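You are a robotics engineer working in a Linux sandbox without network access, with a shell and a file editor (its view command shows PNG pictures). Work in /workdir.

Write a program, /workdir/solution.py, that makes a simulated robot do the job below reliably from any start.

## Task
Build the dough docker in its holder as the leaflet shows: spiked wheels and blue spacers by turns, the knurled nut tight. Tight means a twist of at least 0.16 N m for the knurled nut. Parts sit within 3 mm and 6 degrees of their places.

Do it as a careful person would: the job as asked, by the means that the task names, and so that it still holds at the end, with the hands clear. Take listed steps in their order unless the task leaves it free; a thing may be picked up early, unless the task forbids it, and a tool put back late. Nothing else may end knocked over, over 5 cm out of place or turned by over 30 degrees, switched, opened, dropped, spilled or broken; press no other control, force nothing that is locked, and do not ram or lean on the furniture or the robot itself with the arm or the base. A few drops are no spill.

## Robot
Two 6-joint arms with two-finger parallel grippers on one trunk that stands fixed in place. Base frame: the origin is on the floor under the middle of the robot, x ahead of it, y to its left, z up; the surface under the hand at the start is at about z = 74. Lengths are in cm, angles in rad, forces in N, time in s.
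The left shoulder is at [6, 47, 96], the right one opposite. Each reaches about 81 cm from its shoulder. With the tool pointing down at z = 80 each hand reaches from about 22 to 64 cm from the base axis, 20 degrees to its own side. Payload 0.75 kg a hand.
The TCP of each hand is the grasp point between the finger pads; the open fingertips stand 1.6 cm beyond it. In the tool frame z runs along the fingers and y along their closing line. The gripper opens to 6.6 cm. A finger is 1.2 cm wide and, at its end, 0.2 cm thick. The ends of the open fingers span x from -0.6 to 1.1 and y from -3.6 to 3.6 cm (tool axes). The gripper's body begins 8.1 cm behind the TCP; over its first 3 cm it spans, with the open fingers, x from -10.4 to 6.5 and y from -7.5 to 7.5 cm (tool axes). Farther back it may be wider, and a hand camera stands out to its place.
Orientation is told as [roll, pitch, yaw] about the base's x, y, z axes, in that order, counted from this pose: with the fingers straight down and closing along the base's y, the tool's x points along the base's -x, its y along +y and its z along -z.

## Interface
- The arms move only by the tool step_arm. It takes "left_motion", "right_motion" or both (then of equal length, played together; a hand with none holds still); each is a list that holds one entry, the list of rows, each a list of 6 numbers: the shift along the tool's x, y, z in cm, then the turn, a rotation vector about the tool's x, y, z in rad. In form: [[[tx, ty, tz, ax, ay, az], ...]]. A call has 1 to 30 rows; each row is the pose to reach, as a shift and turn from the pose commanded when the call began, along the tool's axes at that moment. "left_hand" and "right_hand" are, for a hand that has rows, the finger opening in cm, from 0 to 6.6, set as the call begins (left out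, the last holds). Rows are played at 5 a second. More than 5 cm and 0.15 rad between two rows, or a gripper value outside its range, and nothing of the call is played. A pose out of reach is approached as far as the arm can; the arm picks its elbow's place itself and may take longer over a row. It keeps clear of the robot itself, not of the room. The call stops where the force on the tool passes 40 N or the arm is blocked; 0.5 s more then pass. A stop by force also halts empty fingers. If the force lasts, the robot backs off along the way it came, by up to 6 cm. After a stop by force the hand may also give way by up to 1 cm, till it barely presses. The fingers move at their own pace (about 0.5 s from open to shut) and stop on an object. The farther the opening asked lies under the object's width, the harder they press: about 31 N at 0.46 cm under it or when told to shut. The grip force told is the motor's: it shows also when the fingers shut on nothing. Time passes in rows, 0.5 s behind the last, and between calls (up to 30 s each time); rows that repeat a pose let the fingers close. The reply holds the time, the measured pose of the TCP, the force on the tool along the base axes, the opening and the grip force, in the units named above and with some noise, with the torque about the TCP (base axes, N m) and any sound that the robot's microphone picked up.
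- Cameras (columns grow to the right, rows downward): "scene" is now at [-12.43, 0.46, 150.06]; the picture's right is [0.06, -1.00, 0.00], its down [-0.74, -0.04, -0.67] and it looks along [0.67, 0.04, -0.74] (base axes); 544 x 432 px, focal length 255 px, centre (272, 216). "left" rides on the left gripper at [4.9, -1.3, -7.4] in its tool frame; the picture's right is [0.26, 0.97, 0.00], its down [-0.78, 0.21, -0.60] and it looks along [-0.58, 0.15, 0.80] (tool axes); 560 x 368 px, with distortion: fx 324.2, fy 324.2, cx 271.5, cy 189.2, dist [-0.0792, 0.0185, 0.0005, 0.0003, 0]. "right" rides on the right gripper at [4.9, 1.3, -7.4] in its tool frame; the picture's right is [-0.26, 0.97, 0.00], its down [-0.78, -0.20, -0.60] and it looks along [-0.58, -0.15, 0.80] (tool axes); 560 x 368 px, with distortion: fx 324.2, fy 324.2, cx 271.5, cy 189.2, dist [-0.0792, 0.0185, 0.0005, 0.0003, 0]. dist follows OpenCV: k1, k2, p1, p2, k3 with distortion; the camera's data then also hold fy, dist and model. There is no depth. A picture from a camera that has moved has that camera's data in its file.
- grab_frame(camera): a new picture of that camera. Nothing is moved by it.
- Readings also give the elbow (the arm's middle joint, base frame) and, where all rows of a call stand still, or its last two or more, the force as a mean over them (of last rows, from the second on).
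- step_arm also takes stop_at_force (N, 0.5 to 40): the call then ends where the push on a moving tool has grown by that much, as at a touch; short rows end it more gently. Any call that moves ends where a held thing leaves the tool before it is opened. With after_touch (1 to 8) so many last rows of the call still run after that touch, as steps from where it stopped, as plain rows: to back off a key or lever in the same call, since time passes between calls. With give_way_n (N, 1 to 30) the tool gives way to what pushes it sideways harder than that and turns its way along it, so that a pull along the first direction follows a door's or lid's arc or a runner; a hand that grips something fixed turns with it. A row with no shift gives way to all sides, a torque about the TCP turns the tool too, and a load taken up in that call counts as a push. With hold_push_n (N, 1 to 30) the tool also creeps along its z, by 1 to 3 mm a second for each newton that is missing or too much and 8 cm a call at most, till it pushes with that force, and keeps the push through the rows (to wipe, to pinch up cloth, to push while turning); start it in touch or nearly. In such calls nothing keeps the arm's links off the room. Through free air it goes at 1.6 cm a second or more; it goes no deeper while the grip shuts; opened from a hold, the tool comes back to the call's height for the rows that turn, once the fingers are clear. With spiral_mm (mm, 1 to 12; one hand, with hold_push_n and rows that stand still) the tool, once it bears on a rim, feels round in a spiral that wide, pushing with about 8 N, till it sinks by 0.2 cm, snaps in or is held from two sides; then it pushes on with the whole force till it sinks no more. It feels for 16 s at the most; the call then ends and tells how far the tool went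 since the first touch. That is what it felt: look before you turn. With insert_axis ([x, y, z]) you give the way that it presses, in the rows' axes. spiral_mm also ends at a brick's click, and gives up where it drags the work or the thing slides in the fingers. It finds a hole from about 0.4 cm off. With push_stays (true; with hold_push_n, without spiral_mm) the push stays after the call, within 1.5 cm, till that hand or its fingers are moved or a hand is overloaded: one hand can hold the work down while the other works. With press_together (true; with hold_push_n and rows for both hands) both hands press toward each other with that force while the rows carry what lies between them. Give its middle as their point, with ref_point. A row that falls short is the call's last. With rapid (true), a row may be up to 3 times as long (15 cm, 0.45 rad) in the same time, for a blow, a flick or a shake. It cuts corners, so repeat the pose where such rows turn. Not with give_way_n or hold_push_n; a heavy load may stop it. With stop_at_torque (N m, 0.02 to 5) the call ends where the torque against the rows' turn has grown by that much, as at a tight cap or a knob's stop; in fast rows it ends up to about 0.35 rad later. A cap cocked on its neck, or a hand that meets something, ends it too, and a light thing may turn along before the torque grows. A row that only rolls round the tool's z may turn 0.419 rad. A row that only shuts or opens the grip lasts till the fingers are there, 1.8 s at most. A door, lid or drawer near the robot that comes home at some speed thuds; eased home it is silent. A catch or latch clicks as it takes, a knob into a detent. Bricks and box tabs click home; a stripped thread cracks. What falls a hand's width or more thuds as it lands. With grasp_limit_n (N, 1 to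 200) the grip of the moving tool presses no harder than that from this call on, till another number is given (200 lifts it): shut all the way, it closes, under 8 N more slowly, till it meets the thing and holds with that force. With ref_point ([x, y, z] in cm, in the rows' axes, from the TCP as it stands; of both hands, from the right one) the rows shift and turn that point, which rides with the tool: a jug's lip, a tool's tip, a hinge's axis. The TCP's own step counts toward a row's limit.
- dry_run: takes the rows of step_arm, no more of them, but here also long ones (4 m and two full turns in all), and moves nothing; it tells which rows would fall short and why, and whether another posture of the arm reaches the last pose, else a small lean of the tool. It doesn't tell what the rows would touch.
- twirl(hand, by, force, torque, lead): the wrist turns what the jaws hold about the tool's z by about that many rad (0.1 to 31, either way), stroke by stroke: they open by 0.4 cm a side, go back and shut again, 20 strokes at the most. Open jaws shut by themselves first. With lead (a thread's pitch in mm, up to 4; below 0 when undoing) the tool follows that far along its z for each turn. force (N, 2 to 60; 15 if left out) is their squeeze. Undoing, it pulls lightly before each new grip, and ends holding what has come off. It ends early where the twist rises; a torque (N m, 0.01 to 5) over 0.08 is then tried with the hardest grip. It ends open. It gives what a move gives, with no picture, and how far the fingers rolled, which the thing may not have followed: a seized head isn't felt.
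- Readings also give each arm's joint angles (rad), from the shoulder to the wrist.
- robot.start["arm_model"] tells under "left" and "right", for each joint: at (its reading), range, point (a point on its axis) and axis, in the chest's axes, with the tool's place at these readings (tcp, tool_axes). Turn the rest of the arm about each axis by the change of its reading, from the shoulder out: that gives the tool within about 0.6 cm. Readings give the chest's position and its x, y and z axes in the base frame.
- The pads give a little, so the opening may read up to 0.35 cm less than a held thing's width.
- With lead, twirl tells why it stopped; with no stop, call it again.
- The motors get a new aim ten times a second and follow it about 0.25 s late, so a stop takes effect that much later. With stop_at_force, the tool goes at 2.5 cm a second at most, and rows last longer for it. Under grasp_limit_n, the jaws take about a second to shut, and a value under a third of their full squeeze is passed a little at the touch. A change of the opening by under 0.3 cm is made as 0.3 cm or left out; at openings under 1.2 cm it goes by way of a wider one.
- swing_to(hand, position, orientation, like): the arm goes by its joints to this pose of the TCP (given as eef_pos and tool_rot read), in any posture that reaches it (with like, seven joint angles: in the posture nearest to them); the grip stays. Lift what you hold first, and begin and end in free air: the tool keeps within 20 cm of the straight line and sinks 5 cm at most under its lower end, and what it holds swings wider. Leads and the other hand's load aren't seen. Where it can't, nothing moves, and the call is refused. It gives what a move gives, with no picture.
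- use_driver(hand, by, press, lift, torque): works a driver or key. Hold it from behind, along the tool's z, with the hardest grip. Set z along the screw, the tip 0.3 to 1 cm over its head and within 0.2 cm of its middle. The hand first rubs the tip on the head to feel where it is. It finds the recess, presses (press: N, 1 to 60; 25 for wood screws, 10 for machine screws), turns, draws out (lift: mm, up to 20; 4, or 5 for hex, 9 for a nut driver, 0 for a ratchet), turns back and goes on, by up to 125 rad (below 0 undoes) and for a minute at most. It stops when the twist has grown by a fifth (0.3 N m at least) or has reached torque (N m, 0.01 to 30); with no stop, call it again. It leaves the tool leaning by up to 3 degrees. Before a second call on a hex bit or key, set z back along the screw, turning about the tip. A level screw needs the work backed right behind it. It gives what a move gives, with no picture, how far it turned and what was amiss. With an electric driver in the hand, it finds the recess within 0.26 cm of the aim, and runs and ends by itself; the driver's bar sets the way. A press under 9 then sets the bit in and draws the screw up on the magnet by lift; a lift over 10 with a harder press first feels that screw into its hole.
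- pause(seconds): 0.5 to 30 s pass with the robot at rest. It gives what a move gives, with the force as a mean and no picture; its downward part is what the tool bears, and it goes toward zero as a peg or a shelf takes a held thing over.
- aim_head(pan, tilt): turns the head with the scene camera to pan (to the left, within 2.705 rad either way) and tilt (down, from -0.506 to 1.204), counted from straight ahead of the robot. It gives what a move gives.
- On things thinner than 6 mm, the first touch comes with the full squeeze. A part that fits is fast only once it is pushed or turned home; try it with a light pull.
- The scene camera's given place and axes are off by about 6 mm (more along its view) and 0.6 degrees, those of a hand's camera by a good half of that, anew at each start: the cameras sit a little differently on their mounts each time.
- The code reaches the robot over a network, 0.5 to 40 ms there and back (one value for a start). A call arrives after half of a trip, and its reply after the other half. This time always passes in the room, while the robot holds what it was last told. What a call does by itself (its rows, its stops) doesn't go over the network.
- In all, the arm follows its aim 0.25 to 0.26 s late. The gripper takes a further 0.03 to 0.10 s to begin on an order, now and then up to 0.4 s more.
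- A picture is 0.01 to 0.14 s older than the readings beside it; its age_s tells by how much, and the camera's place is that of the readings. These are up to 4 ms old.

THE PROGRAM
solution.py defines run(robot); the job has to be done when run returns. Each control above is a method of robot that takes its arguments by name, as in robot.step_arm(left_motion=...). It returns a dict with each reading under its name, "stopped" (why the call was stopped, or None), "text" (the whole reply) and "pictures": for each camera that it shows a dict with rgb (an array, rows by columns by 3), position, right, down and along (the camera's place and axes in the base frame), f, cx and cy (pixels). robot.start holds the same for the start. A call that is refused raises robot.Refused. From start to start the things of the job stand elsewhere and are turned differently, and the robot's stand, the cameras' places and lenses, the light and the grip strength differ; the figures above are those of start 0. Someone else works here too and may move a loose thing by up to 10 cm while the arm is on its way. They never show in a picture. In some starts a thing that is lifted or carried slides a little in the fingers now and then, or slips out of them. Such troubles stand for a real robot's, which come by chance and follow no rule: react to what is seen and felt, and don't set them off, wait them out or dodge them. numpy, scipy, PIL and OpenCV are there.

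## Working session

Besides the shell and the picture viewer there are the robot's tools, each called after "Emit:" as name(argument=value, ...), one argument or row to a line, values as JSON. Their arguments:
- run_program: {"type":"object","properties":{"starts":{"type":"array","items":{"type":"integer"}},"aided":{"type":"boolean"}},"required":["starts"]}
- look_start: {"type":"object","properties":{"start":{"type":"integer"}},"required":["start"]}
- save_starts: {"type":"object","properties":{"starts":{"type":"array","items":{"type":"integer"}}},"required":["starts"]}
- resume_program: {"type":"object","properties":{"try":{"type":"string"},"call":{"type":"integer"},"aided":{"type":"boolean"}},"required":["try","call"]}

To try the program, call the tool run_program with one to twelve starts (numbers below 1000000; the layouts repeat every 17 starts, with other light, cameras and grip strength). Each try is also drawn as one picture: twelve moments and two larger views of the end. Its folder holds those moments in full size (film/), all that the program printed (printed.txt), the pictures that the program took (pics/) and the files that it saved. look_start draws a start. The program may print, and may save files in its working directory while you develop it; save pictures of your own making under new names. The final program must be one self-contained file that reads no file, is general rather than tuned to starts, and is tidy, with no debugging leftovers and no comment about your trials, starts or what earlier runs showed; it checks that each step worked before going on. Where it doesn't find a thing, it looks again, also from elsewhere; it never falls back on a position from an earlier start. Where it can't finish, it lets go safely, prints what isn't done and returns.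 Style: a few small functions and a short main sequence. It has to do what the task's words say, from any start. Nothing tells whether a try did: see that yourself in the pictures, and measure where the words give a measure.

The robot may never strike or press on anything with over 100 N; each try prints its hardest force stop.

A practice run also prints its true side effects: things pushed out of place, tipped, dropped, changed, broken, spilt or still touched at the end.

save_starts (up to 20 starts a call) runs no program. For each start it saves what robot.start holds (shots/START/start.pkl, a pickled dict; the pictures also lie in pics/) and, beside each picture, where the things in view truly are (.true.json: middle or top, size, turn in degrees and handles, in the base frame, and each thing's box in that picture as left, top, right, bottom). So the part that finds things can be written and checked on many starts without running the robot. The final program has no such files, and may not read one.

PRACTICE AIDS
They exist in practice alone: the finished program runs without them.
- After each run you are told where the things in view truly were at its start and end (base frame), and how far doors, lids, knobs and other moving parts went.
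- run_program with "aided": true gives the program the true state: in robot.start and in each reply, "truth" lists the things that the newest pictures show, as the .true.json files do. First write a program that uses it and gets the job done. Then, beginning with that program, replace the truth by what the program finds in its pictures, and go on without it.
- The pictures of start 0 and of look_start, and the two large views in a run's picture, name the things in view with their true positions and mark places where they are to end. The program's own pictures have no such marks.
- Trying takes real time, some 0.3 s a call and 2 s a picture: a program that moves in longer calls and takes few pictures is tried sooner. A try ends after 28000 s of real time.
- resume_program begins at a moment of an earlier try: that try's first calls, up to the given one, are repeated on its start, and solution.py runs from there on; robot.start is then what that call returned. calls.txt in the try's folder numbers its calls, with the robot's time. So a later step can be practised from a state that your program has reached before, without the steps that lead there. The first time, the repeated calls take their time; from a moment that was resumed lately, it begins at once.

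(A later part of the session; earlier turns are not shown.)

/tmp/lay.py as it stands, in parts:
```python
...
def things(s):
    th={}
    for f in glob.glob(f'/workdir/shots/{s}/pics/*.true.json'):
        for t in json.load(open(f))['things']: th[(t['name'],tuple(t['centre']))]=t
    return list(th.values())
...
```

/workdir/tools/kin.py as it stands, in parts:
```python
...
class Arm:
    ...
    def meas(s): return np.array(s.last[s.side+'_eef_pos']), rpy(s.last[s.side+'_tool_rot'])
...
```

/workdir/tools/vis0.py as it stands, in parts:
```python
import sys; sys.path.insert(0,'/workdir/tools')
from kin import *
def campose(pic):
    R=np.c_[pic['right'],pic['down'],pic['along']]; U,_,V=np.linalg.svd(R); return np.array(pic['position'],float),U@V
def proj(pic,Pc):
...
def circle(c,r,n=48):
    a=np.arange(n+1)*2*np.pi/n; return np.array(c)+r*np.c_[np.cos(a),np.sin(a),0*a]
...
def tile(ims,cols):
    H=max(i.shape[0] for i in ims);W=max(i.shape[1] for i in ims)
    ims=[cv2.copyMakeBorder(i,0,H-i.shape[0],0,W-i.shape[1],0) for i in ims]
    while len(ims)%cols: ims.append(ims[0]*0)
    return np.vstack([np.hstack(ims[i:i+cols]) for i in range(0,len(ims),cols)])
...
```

View /workdir/v/a.png

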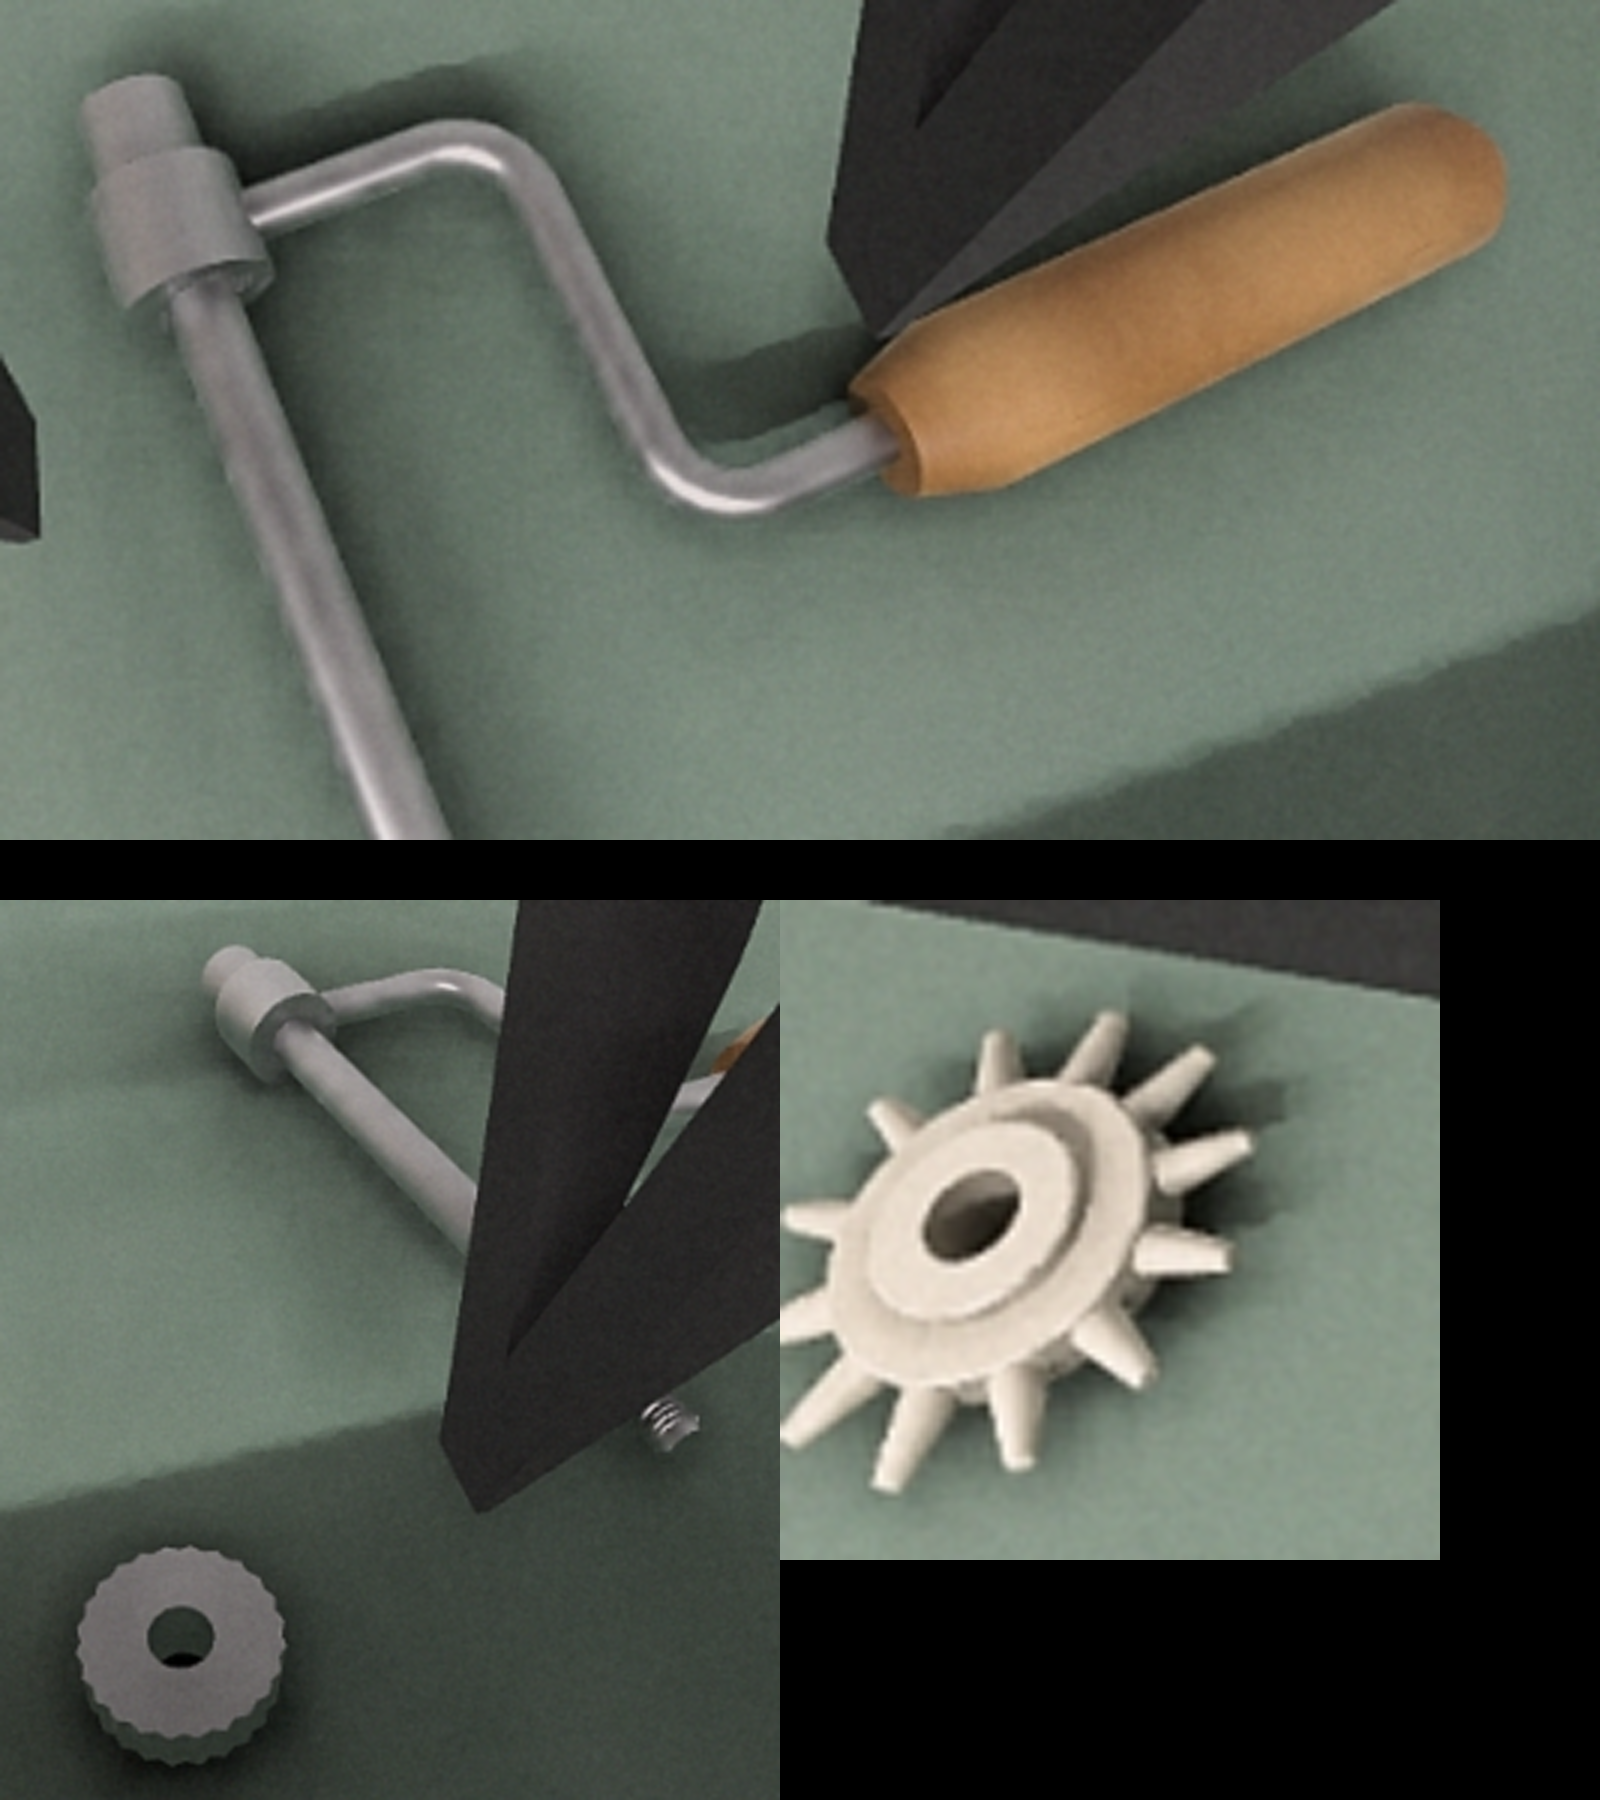

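View /workdir/v/b.png

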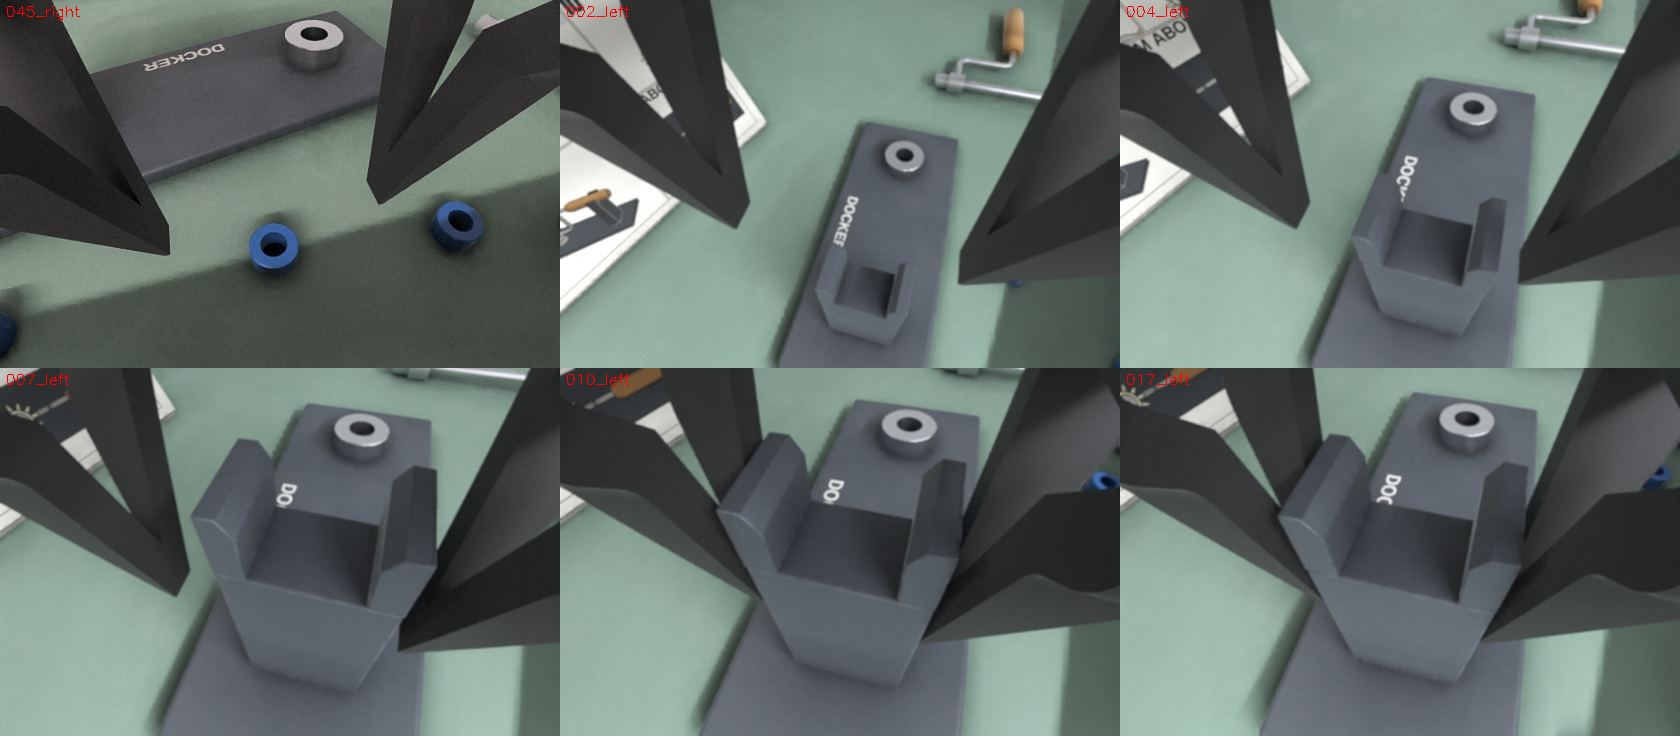

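```bash
mkdir -p /workdir/src; cd /workdir; cat > src/a_geo.py <<'E'
"""Builds the dough docker in its holder: the frame, wheels and spacers by turns, the nut.

Lengths are in cm, angles in rad, and a pose is a 4 x 4 matrix in the base frame.
"""
from collections import namedtuple

import cv2
import numpy as np
from scipy.spatial.transform import Rotation

TABLE = 74.0


class Unfinished(Exception):
    """A step could not be done."""


# ---------------------------------------------------------------- poses and shapes

def shift(x=0.0, y=0.0, z=0.0):
    pose = np.eye(4)
    pose[:3, 3] = x, y, z
    return pose


def turn(x=0.0, y=0.0, z=0.0):
    pose = np.eye(4)
    pose[:3, :3] = cv2.Rodrigues(np.array([x, y, z], float))[0]
    return pose


def moved(step):
    """The pose of a shift and a rotation vector, given as six numbers."""
    return shift(*step[:3]) @ turn(*step[3:6])


def step_between(start, end):
    """The shift and rotation vector that lead from one pose to another, in the first's axes."""
    pose = inverse(start) @ end
    return np.r_[pose[:3, 3], Rotation.from_matrix(pose[:3, :3]).as_rotvec()]


def apply(pose, points):
    return np.asarray(points, float) @ pose[:3, :3].T + pose[:3, 3]


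def heading(pose):
    return np.arctan2(pose[1, 0], pose[0, 0])


def upright(point, yaw=0.0):
    return shift(*point) @ turn(z=yaw)


def tool(point, yaw, lean=0.0):
    """A tool pose with a level closing line; the fingers lean toward the camera's side, yaw."""
    return upright(point, yaw) @ turn(y=-lean) @ turn(x=np.pi)


def line(start, end, pitch=1.5):
    """The poses on the straight way from start to end."""
    step = step_between(start, end)
    count = int(max(norm(step[:3]) / pitch, norm(step[3:]) / 0.1)) + 1
    return [start @ moved(step * k / count) for k in range(1, count + 1)]


def ring(radius, z, count=32):
    angles = np.arange(count) * 2 * np.pi / count
    return np.c_[radius * np.cos(angles), radius * np.sin(angles), np.full(count, z)]


def lathed(*profile, count=32):
    """The corners of a round body about z, from (radius, z) pairs."""
    return np.vstack([ring(radius, z, count) for radius, z in profile])


def block(xs, ys, zs):
    return np.array([(x, y, z) for x in xs for y in ys for z in zs], float)


inverse, norm = np.linalg.inv, np.linalg.norm
E
cat > src/c_view.py <<'E'


# ---------------------------------------------------------------- pictures

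Fit = namedtuple("Fit", "pose support covariance")


def sample(image, pixels):
    pixels = pixels.astype(np.float32)
    return cv2.remap(image, pixels[..., 0], pixels[..., 1], cv2.INTER_LINEAR)


def camera_pose(picture):
    pose = shift(*picture["position"])
    axes = np.c_[picture["right"], picture["down"], picture["along"]]
    pose[:3, :3] = Rotation.from_matrix(axes).as_matrix()
    return pose


class View:
    """A picture, its camera's pose, and the pixels that are hidden by known things."""

    def __init__(self, picture, pose):
        self.picture, self.pose = picture, pose
        self.rgb = cv2.GaussianBlur(picture["rgb"].astype(np.float32), (0, 0), 0.7)
        red, green, blue = cv2.split(np.log(cv2.GaussianBlur(self.rgb, (0, 0), 0.7) + 6))
        self.colour = np.dstack([(red + green + blue) / 3, green - (red + blue) / 2, blue - red])
        self.hidden = np.ones(red.shape, np.uint8)
        self.hidden[3:-3, 3:-3] = 0

    def project(self, points):
        local = apply(inverse(self.pose), points)
        flat = np.clip(local[..., :2] / np.maximum(local[..., 2:], 0.5), -2, 2)
        k1, k2 = self.picture.get("dist", (0, 0))[:2]
        square = (flat ** 2).sum(-1, keepdims=True)
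        flat = flat * (1 + k1 * square + k2 * square ** 2)
        return flat * self.picture["f"] + (self.picture["cx"], self.picture["cy"])

    def outline(self, corners):
        """Points along the outline of a convex body, their pixels and the outward normals."""
        local = apply(inverse(self.pose), corners)
        flat = local[:, :2] / np.maximum(local[:, 2:], 0.5) * self.picture["f"]
        hull = cv2.convexHull(flat.astype(np.float32), returnPoints=False)[:, 0]
        hull = np.r_[hull, hull[0]]
        along = np.r_[0, np.cumsum(norm(np.diff(flat[hull], axis=0), axis=1))]
        stops = np.linspace(0, along[-1], int(np.clip(along[-1] / 3, 12, 250)), endpoint=False)
        points, ahead = (np.array([np.interp(stops + extra, along, column)
                                   for column in corners[hull].T]).T for extra in (0.3, 0.4))
        pixels = self.project(points)
        tangents = self.project(ahead) - pixels
        return points, pixels, tangents[:, ::-1] * (1, -1) / (norm(tangents, axis=1)[:, None] + 1e-9)

    def hide(self, solids, pose, margin=4):
        for solid in solids:
            pixels = self.outline(apply(pose, solid.corners))[1].astype(np.int32)
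            cv2.fillPoly(self.hidden, [pixels], 1)
            cv2.polylines(self.hidden, [pixels], True, 1, 2 * margin + 1)

    def edges(self, solids, pose, span):
        """Seeks each solid's outline within span pixels of where the pose puts it.

        Gives the points sought, the pixels found, the normals, and which were found.
        """
        outlines = [self.outline(apply(pose, solid.corners)) for solid in solids]
        labels = np.zeros_like(self.hidden)
        for number, (_, pixels, _) in enumerate(outlines, 1):
            cv2.fillPoly(labels, [np.round(pixels).astype(np.int32)], number)
        labels[self.hidden > 0] = 255
        offsets = np.arange(-span - 2, span + 2.1, 0.5)
        results = []
        for number, (solid, (points, pixels, normals)) in enumerate(zip(solids, outlines), 1):
            outside, inside = (labels[tuple(np.clip(np.round(pixels + side * normals).astype(int)[:, ::-1],
                                                    0, np.array(labels.shape) - 1).T)] for side in (2.5, -2))
            keep = np.isin(outside, solid.against) & (inside <= number)
            if solid.edge is None or not keep.any():
                continue
            probes = pixels[keep, None] + offsets[:, None] * normals[keep, None]
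            rgb, colour = sample(self.rgb, probes), sample(self.colour, probes)
            slope = norm(rgb[:, 6:-2] - rgb[:, 2:-6], axis=2)
            change = (colour[:, 8:] - colour[:, :-8]) @ np.transpose(solid.edge)
            match = np.clip(change.max(2), 0, 1) * (sample(self.hidden, probes)[:, 4:-4] == 0)
            peak = (slope[:, 1:-1] >= slope[:, :-2]) & (slope[:, 1:-1] > slope[:, 2:])
            score = peak * (match * np.sqrt(slope) * np.exp(-(offsets[4:-4] / span) ** 2))[:, 1:-1]
            rows, best = np.arange(len(score)), score.argmax(1) + 1
            before, at, after = (slope[rows, best + k] for k in (-1, 0, 1))
            found = offsets[best + 4] + np.clip((after - before) / (8 * at - 4 * before - 4 * after + 1e-6), -0.5, 0.5)
            results.append((points[keep], pixels[keep] + found[:, None] * normals[keep], normals[keep],
                            (match[rows, best] > 0.5) & (score.max(1) > 0)))
        return [np.concatenate(part) for part in zip(*results)]

    def fit(self, solids, guess, spread, spans=(8, 5, 3, 2)):
        """Moves the guessed pose, within about spread, till the solids' outlines lie on edges.

        The support is the share of the visible outline that then has an edge within a pixel.
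        A seventh unknown takes up the blur, which puts all edges a little out or in.
        """
        state, stiffness = np.zeros(7), np.diag(1 / np.r_[spread, 0.4] ** 2)
        for span in spans:
            pose = guess @ moved(state)
            found = self.edges(solids, pose, span)
            if not found or found[3].sum() < 10:
                return Fit(guess, 0.0, None)
            points, pixels, normals, good = found
            points = apply(inverse(pose), points)

            def misses(state):
                projected = self.project(apply(guess @ moved(state), points))
                return ((projected - pixels) * normals).sum(1) + state[6]

            for scale in (span / 2, span / 3, span / 4):
                miss = misses(state)
                slopes = np.array([misses(state + 1e-5 * unit) - miss for unit in np.eye(7)]) / 1e-5
                weighted = slopes * good / (1 + (miss / scale) ** 2) ** 2
                covariance = inverse(weighted @ slopes.T + stiffness)
                state = state - covariance @ (weighted @ miss + stiffness @ state)
        return Fit(guess @ moved(state), np.mean(good & (abs(misses(state)) < 1)), covariance[:6, :6])
E
cat > src/b_models.py <<'E'


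# ---------------------------------------------------------------- the things

# A solid is convex. Its edge lists the changes of (light, green, blue) of which one is met on
# leaving it, each scaled to 1; against numbers the solids behind that edge, 0 for none.
Solid = namedtuple("Solid", "corners edge against", defaults=(None, (0,)))

TO_GREEN, TO_LIGHT, TO_DARK, FROM_BLUE = [(0, 25, 0)], [(5, 0, 0)], [(-5, 0, 0)], [(0, 0, -5)]
TO_ANY = TO_GREEN + TO_LIGHT + TO_DARK
ALONG_X = turn(y=np.pi / 2)
E
cat > /tmp/meas.py <<'E'
import sys,json; sys.path.insert(0,'/workdir/tools')
exec(open('/workdir/src/a_geo.py').read()+open('/workdir/src/b_models.py').read()+open('/workdir/src/c_view.py').read())
from scipy.optimize import least_squares
from vis0 import tile,draw
np.set_printoptions(precision=3,suppress=True,linewidth=170)
def load(f):
    pic=json.load(open(f+'.json')); pic['rgb']=cv2.imread(f+'.png')[:,:,::-1].copy(); v=View(pic,camera_pose(pic)); return v
def show(v,solids,pose,sc=3,span=2,pad=15):
    im=cv2.resize(v.picture['rgb'][:,:,::-1],None,fx=sc,fy=sc,interpolation=cv2.INTER_CUBIC)
    P,px,n,g=v.edges(solids,pose,span); u=v.project(P)
    for a,b,k in zip(u,px,g):
        cv2.circle(im,tuple(np.round(((a+.5)*sc-.5)*16).astype(int)),12,(0,0,255) if k else (255,0,255),-1,cv2.LINE_AA,4)
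    lo=np.maximum(u.min(0)-pad,0).astype(int)*sc; hi=(u.max(0)+pad).astype(int)*sc
    return im[lo[1]:hi[1],lo[0]:hi[0]]
def bundle(views,model,m,msig,poses,spread,spans=(10,6,4,3,2,2),extra=None):
    m0=np.array(m,float); m=m0.copy(); N=len(m); X=np.zeros((len(views),6))
    for span in spans:
        obs=[]
        S=model(m); dS=[model(m+1e-3*e) for e in np.eye(N)]
        C=np.vstack([s.corners for s in S]); dC=np.array([np.vstack([s.corners for s in d])-C for d in dS])/1e-3
        for v,p,x in zip(views,poses,X):
            T=p@moved(x); rows=[]
            for k,s in enumerate(S):
                if s.edge is None: continue
                only=[t if j==k else t._replace(edge=None) for j,t in enumerate(S)]
                f=v.edges(only,T,span)
                if not f: continue
                P,px,n,g=f; P=apply(inverse(T),P[g])
                if not len(P): continue
                # point on segment between two corners
                c=s.corners; off=sum(len(t.corners) for t in S[:k]); loc=apply(inverse(v.pose)@T,c); h=cv2.convexHull((loc[:,:2]/loc[:,2:]*324).astype(np.float32),returnPoints=False)[:,0]; h2=np.roll(h,-1)
                d=c[h2]-c[h]; t=np.clip(((P[:,None]-c[h])*d).sum(2)/((d*d).sum(1)+1e-12),0,1); e=norm(c[h]+t[...,None]*d-P[:,None],axis=2).argmin(1); t=t[np.arange(len(P)),e][:,None]
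                rows.append((P,dC[:,off+h[e]]*(1-t)+dC[:,off+h2[e]]*t,px[g],n[g]))
            obs.append((np.vstack([r[0] for r in rows]),np.concatenate([r[1] for r in rows],1),np.vstack([r[2] for r in rows]),np.vstack([r[3] for r in rows])))
        mm=m.copy()
        def res(z):
            r=[]
            for v,p,x,(P,dP,px,n) in zip(views,poses,z[N:].reshape(-1,6),obs):
                r.append(((v.project(apply(p@moved(x),P+np.tensordot(z[:N]-mm,dP,1)))-px)*n).sum(1))
            return np.concatenate(r)
        z=np.r_[m,X.ravel()]; pr=1/np.r_[msig,np.tile(spread,len(views))]**2; z0=np.r_[m0,X.ravel()*0]
        for it in range(4):
            r=res(z); J=np.array([res(z+1e-5*e)-r for e in np.eye(len(z))])/1e-5; W=J/(1+(r/(span/3))**2)**2
            Cv=inverse(W@J.T+np.diag(pr)); z=z-Cv@(W@r+pr*(z-z0))
        m=z[:N]; X=z[N:].reshape(-1,6); print(span,round(float(np.median(abs(res(z)))),2),m)
    print('sd',np.sqrt(np.diag(Cv))[:N]*.5)
    return m,[p@moved(x) for p,x in zip(poses,X)]
def darkmask(v):
    d=cv2.morphologyEx(((v.rgb.mean(2)<80)&(v.colour[...,1]<0.04)).astype(np.uint8),cv2.MORPH_OPEN,np.ones((9,9))); v.hidden|=cv2.dilate(d,np.ones((9,9)))
def pnp(v,obj,img):
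    K=np.array([[324.2,0,271.5],[0,324.2,189.2],[0,0,1]]); ok,r,t=cv2.solvePnP(np.array(obj,float),np.array(img,float),K,np.array(v.picture['dist'],float),flags=cv2.SOLVEPNP_IPPE)
    return v.pose@moved(np.r_[t.ravel(),r.ravel()])
E
cat > /tmp/m_frame.py <<'E'
exec(open('/tmp/meas.py').read())
def model(m):
    rs0,rs,zs0,zc0,zc1,rc,ra,zt,rt,rw,z1,xw,z2,h0,h1,h2,rh0,rh1,L,rh,hend=m
    hx=shift(z=z2)@ALONG_X
    return [Solid(lathed((rs0,0),(rs,zs0),(rs,zc0)),TO_GREEN),Solid(lathed((ra,zc1),(ra,zt)),TO_GREEN),Solid(lathed((rt,zt),(rt,L)),TO_GREEN),
      Solid(apply(shift(z=z1)@ALONG_X,lathed((rw,rc),(rw,xw-.9))),TO_GREEN),Solid(apply(shift(x=xw),lathed((rw,z1+.9),(rw,z2-.9))),TO_GREEN),
      Solid(apply(hx,lathed((rw,xw+.9),(rw,h0))),TO_GREEN),
      Solid(np.vstack([apply(shift(z=z1)@ALONG_X,ring(rw,xw-.9)),apply(shift(x=xw),ring(rw,z1+.9)),[[xw+.2,0,z1-.2]]])),
      Solid(np.vstack([apply(hx,ring(rw,xw+.9)),apply(shift(x=xw),ring(rw,z2-.9)),[[xw-.2,0,z2+.2]]])),
      Solid(lathed((rc,zc0),(rc,zc1)),TO_GREEN),
      Solid(apply(hx,lathed((rh0,h0),(rh,h1),(rh,h2),(rh1,hend))),TO_GREEN)]
m=[.6,.75,.3,1.5,3.3,1.0,.5,14.7,.4,.37,2.4,4.2,8.5,8,9.3,18.3,.9,1.0,16,1.3,19.1]
sig=np.full(len(m),.4); sig[18]=.01
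obj=[[0,0,0],[0,0,16],[8,0,8.5],[19.1,0,8.5],[4.2,0,2.4]]
R=lambda p:[(559-x,367-y) for x,y in p]
V=[];P=[]
def add(f,o,px):
    v=load('/workdir/runs/'+f); darkmask(v); V.append(v); o=np.array(o,float)
    T=pnp(v,o[:,[0,2,1]],R(px))@turn(x=-np.pi/2); P.append(T)
add('003_start1/pics/019_right',obj,[(266,171),(331,328),(371,226),(462,184),(322,178)])
add('004_start1/pics/032_right',[obj[0],obj[1],obj[2],obj[4],[4.2,0,8.5]],[(150,140),(220,323),(278,204),(216,147),(250,218)])
add('004_start1/pics/035_right',[obj[0],obj[2],obj[3],obj[4],[4.2,0,8.5]],[(192,141),(380,228),(532,160),(286,150),(335,250)])
m,P=bundle(V,model,m,sig,P,[1,1,1,.1,.1,.1])
print(dict(zip('rs0,rs,zs0,zc0,zc1,rc,ra,zt,rt,rw,z1,xw,z2,h0,h1,h2,rh0,rh1,L,rh,hend'.split(','),np.round(m,2).tolist())))
for p in P: print(p[:3].ravel())
cv2.imwrite('/workdir/v/a.png',tile([tile([show(v,model(m),p,4) for v,p in zip(V[:2],P)],2),show(V[2],model(m),P[2],4)],1))
E
python3 /tmp/m_frame.py
```

```text
10 0.32 [ 0.349  0.68   0.413  1.443  3.425  0.931  0.408 14.673  0.305  0.312  2.231  4.826  8.362  8.323  9.546 18.22   1.126  1.079 15.998  1.389 18.726]
6 0.33 [ 0.464  0.689  0.305  1.401  3.186  0.956  0.396 14.175  0.309  0.3    2.192  4.791  8.336  8.222  9.336 18.522  1.061  0.961 15.998  1.323 19.098]
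4 0.3 [ 0.517  0.67   0.31   1.378  3.107  0.964  0.392 14.705  0.311  0.295  2.131  4.74   8.206  7.998  9.134 18.296  0.996  0.867 15.999  1.306 18.956]
3 0.27 [ 0.559  0.652  0.336  1.29   3.007  0.935  0.382 14.188  0.302  0.287  2.037  4.636  7.962  7.751  8.9   18.023  0.942  0.776 16.     1.279 18.767]
2 0.25 [ 0.502  0.646  0.336  1.307  3.012  0.924  0.385 14.194  0.288  0.285  2.053  4.639  7.973  7.711  8.948 18.049  0.917  0.767 16.     1.284 18.808]
2 0.24 [ 0.504  0.64   0.331  1.269  3.004  0.921  0.389 14.221  0.295  0.281  2.032  4.652  7.943  7.706  8.951 18.079  0.9    0.773 16.     1.283 18.817]
sd [0.029 0.009 0.063 0.023 0.029 0.009 0.003 0.101 0.016 0.004 0.021 0.028 0.049 0.048 0.077 0.112 0.017 0.099 0.005 0.008 0.14 ]
{'rs0': 0.5, 'rs': 0.64, 'zs0': 0.33, 'zc0': 1.27, 'zc1': 3.0, 'rc': 0.92, 'ra': 0.39, 'zt': 14.22, 'rt': 0.29, 'rw': 0.28, 'z1': 2.03, 'xw': 4.65, 'z2': 7.94, 'h0': 7.71, 'h1': 8.95, 'h2': 18.08, 'rh0': 0.9, 'rh1': 0.77, 'L': 16.0, 'rh': 1.28, 'hend': 18.82}
[  0.169   0.024  -0.985  41.065  -0.976  -0.137  -0.171 -24.804  -0.139   0.99    0.001  78.342]
[  0.157  -0.268  -0.95   40.8    -0.972  -0.212  -0.101 -26.152  -0.175   0.94   -0.294  79.663]
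[  0.167  -0.137  -0.976  40.915  -0.985  -0.072  -0.158 -25.762  -0.049   0.988  -0.147  77.297]
```

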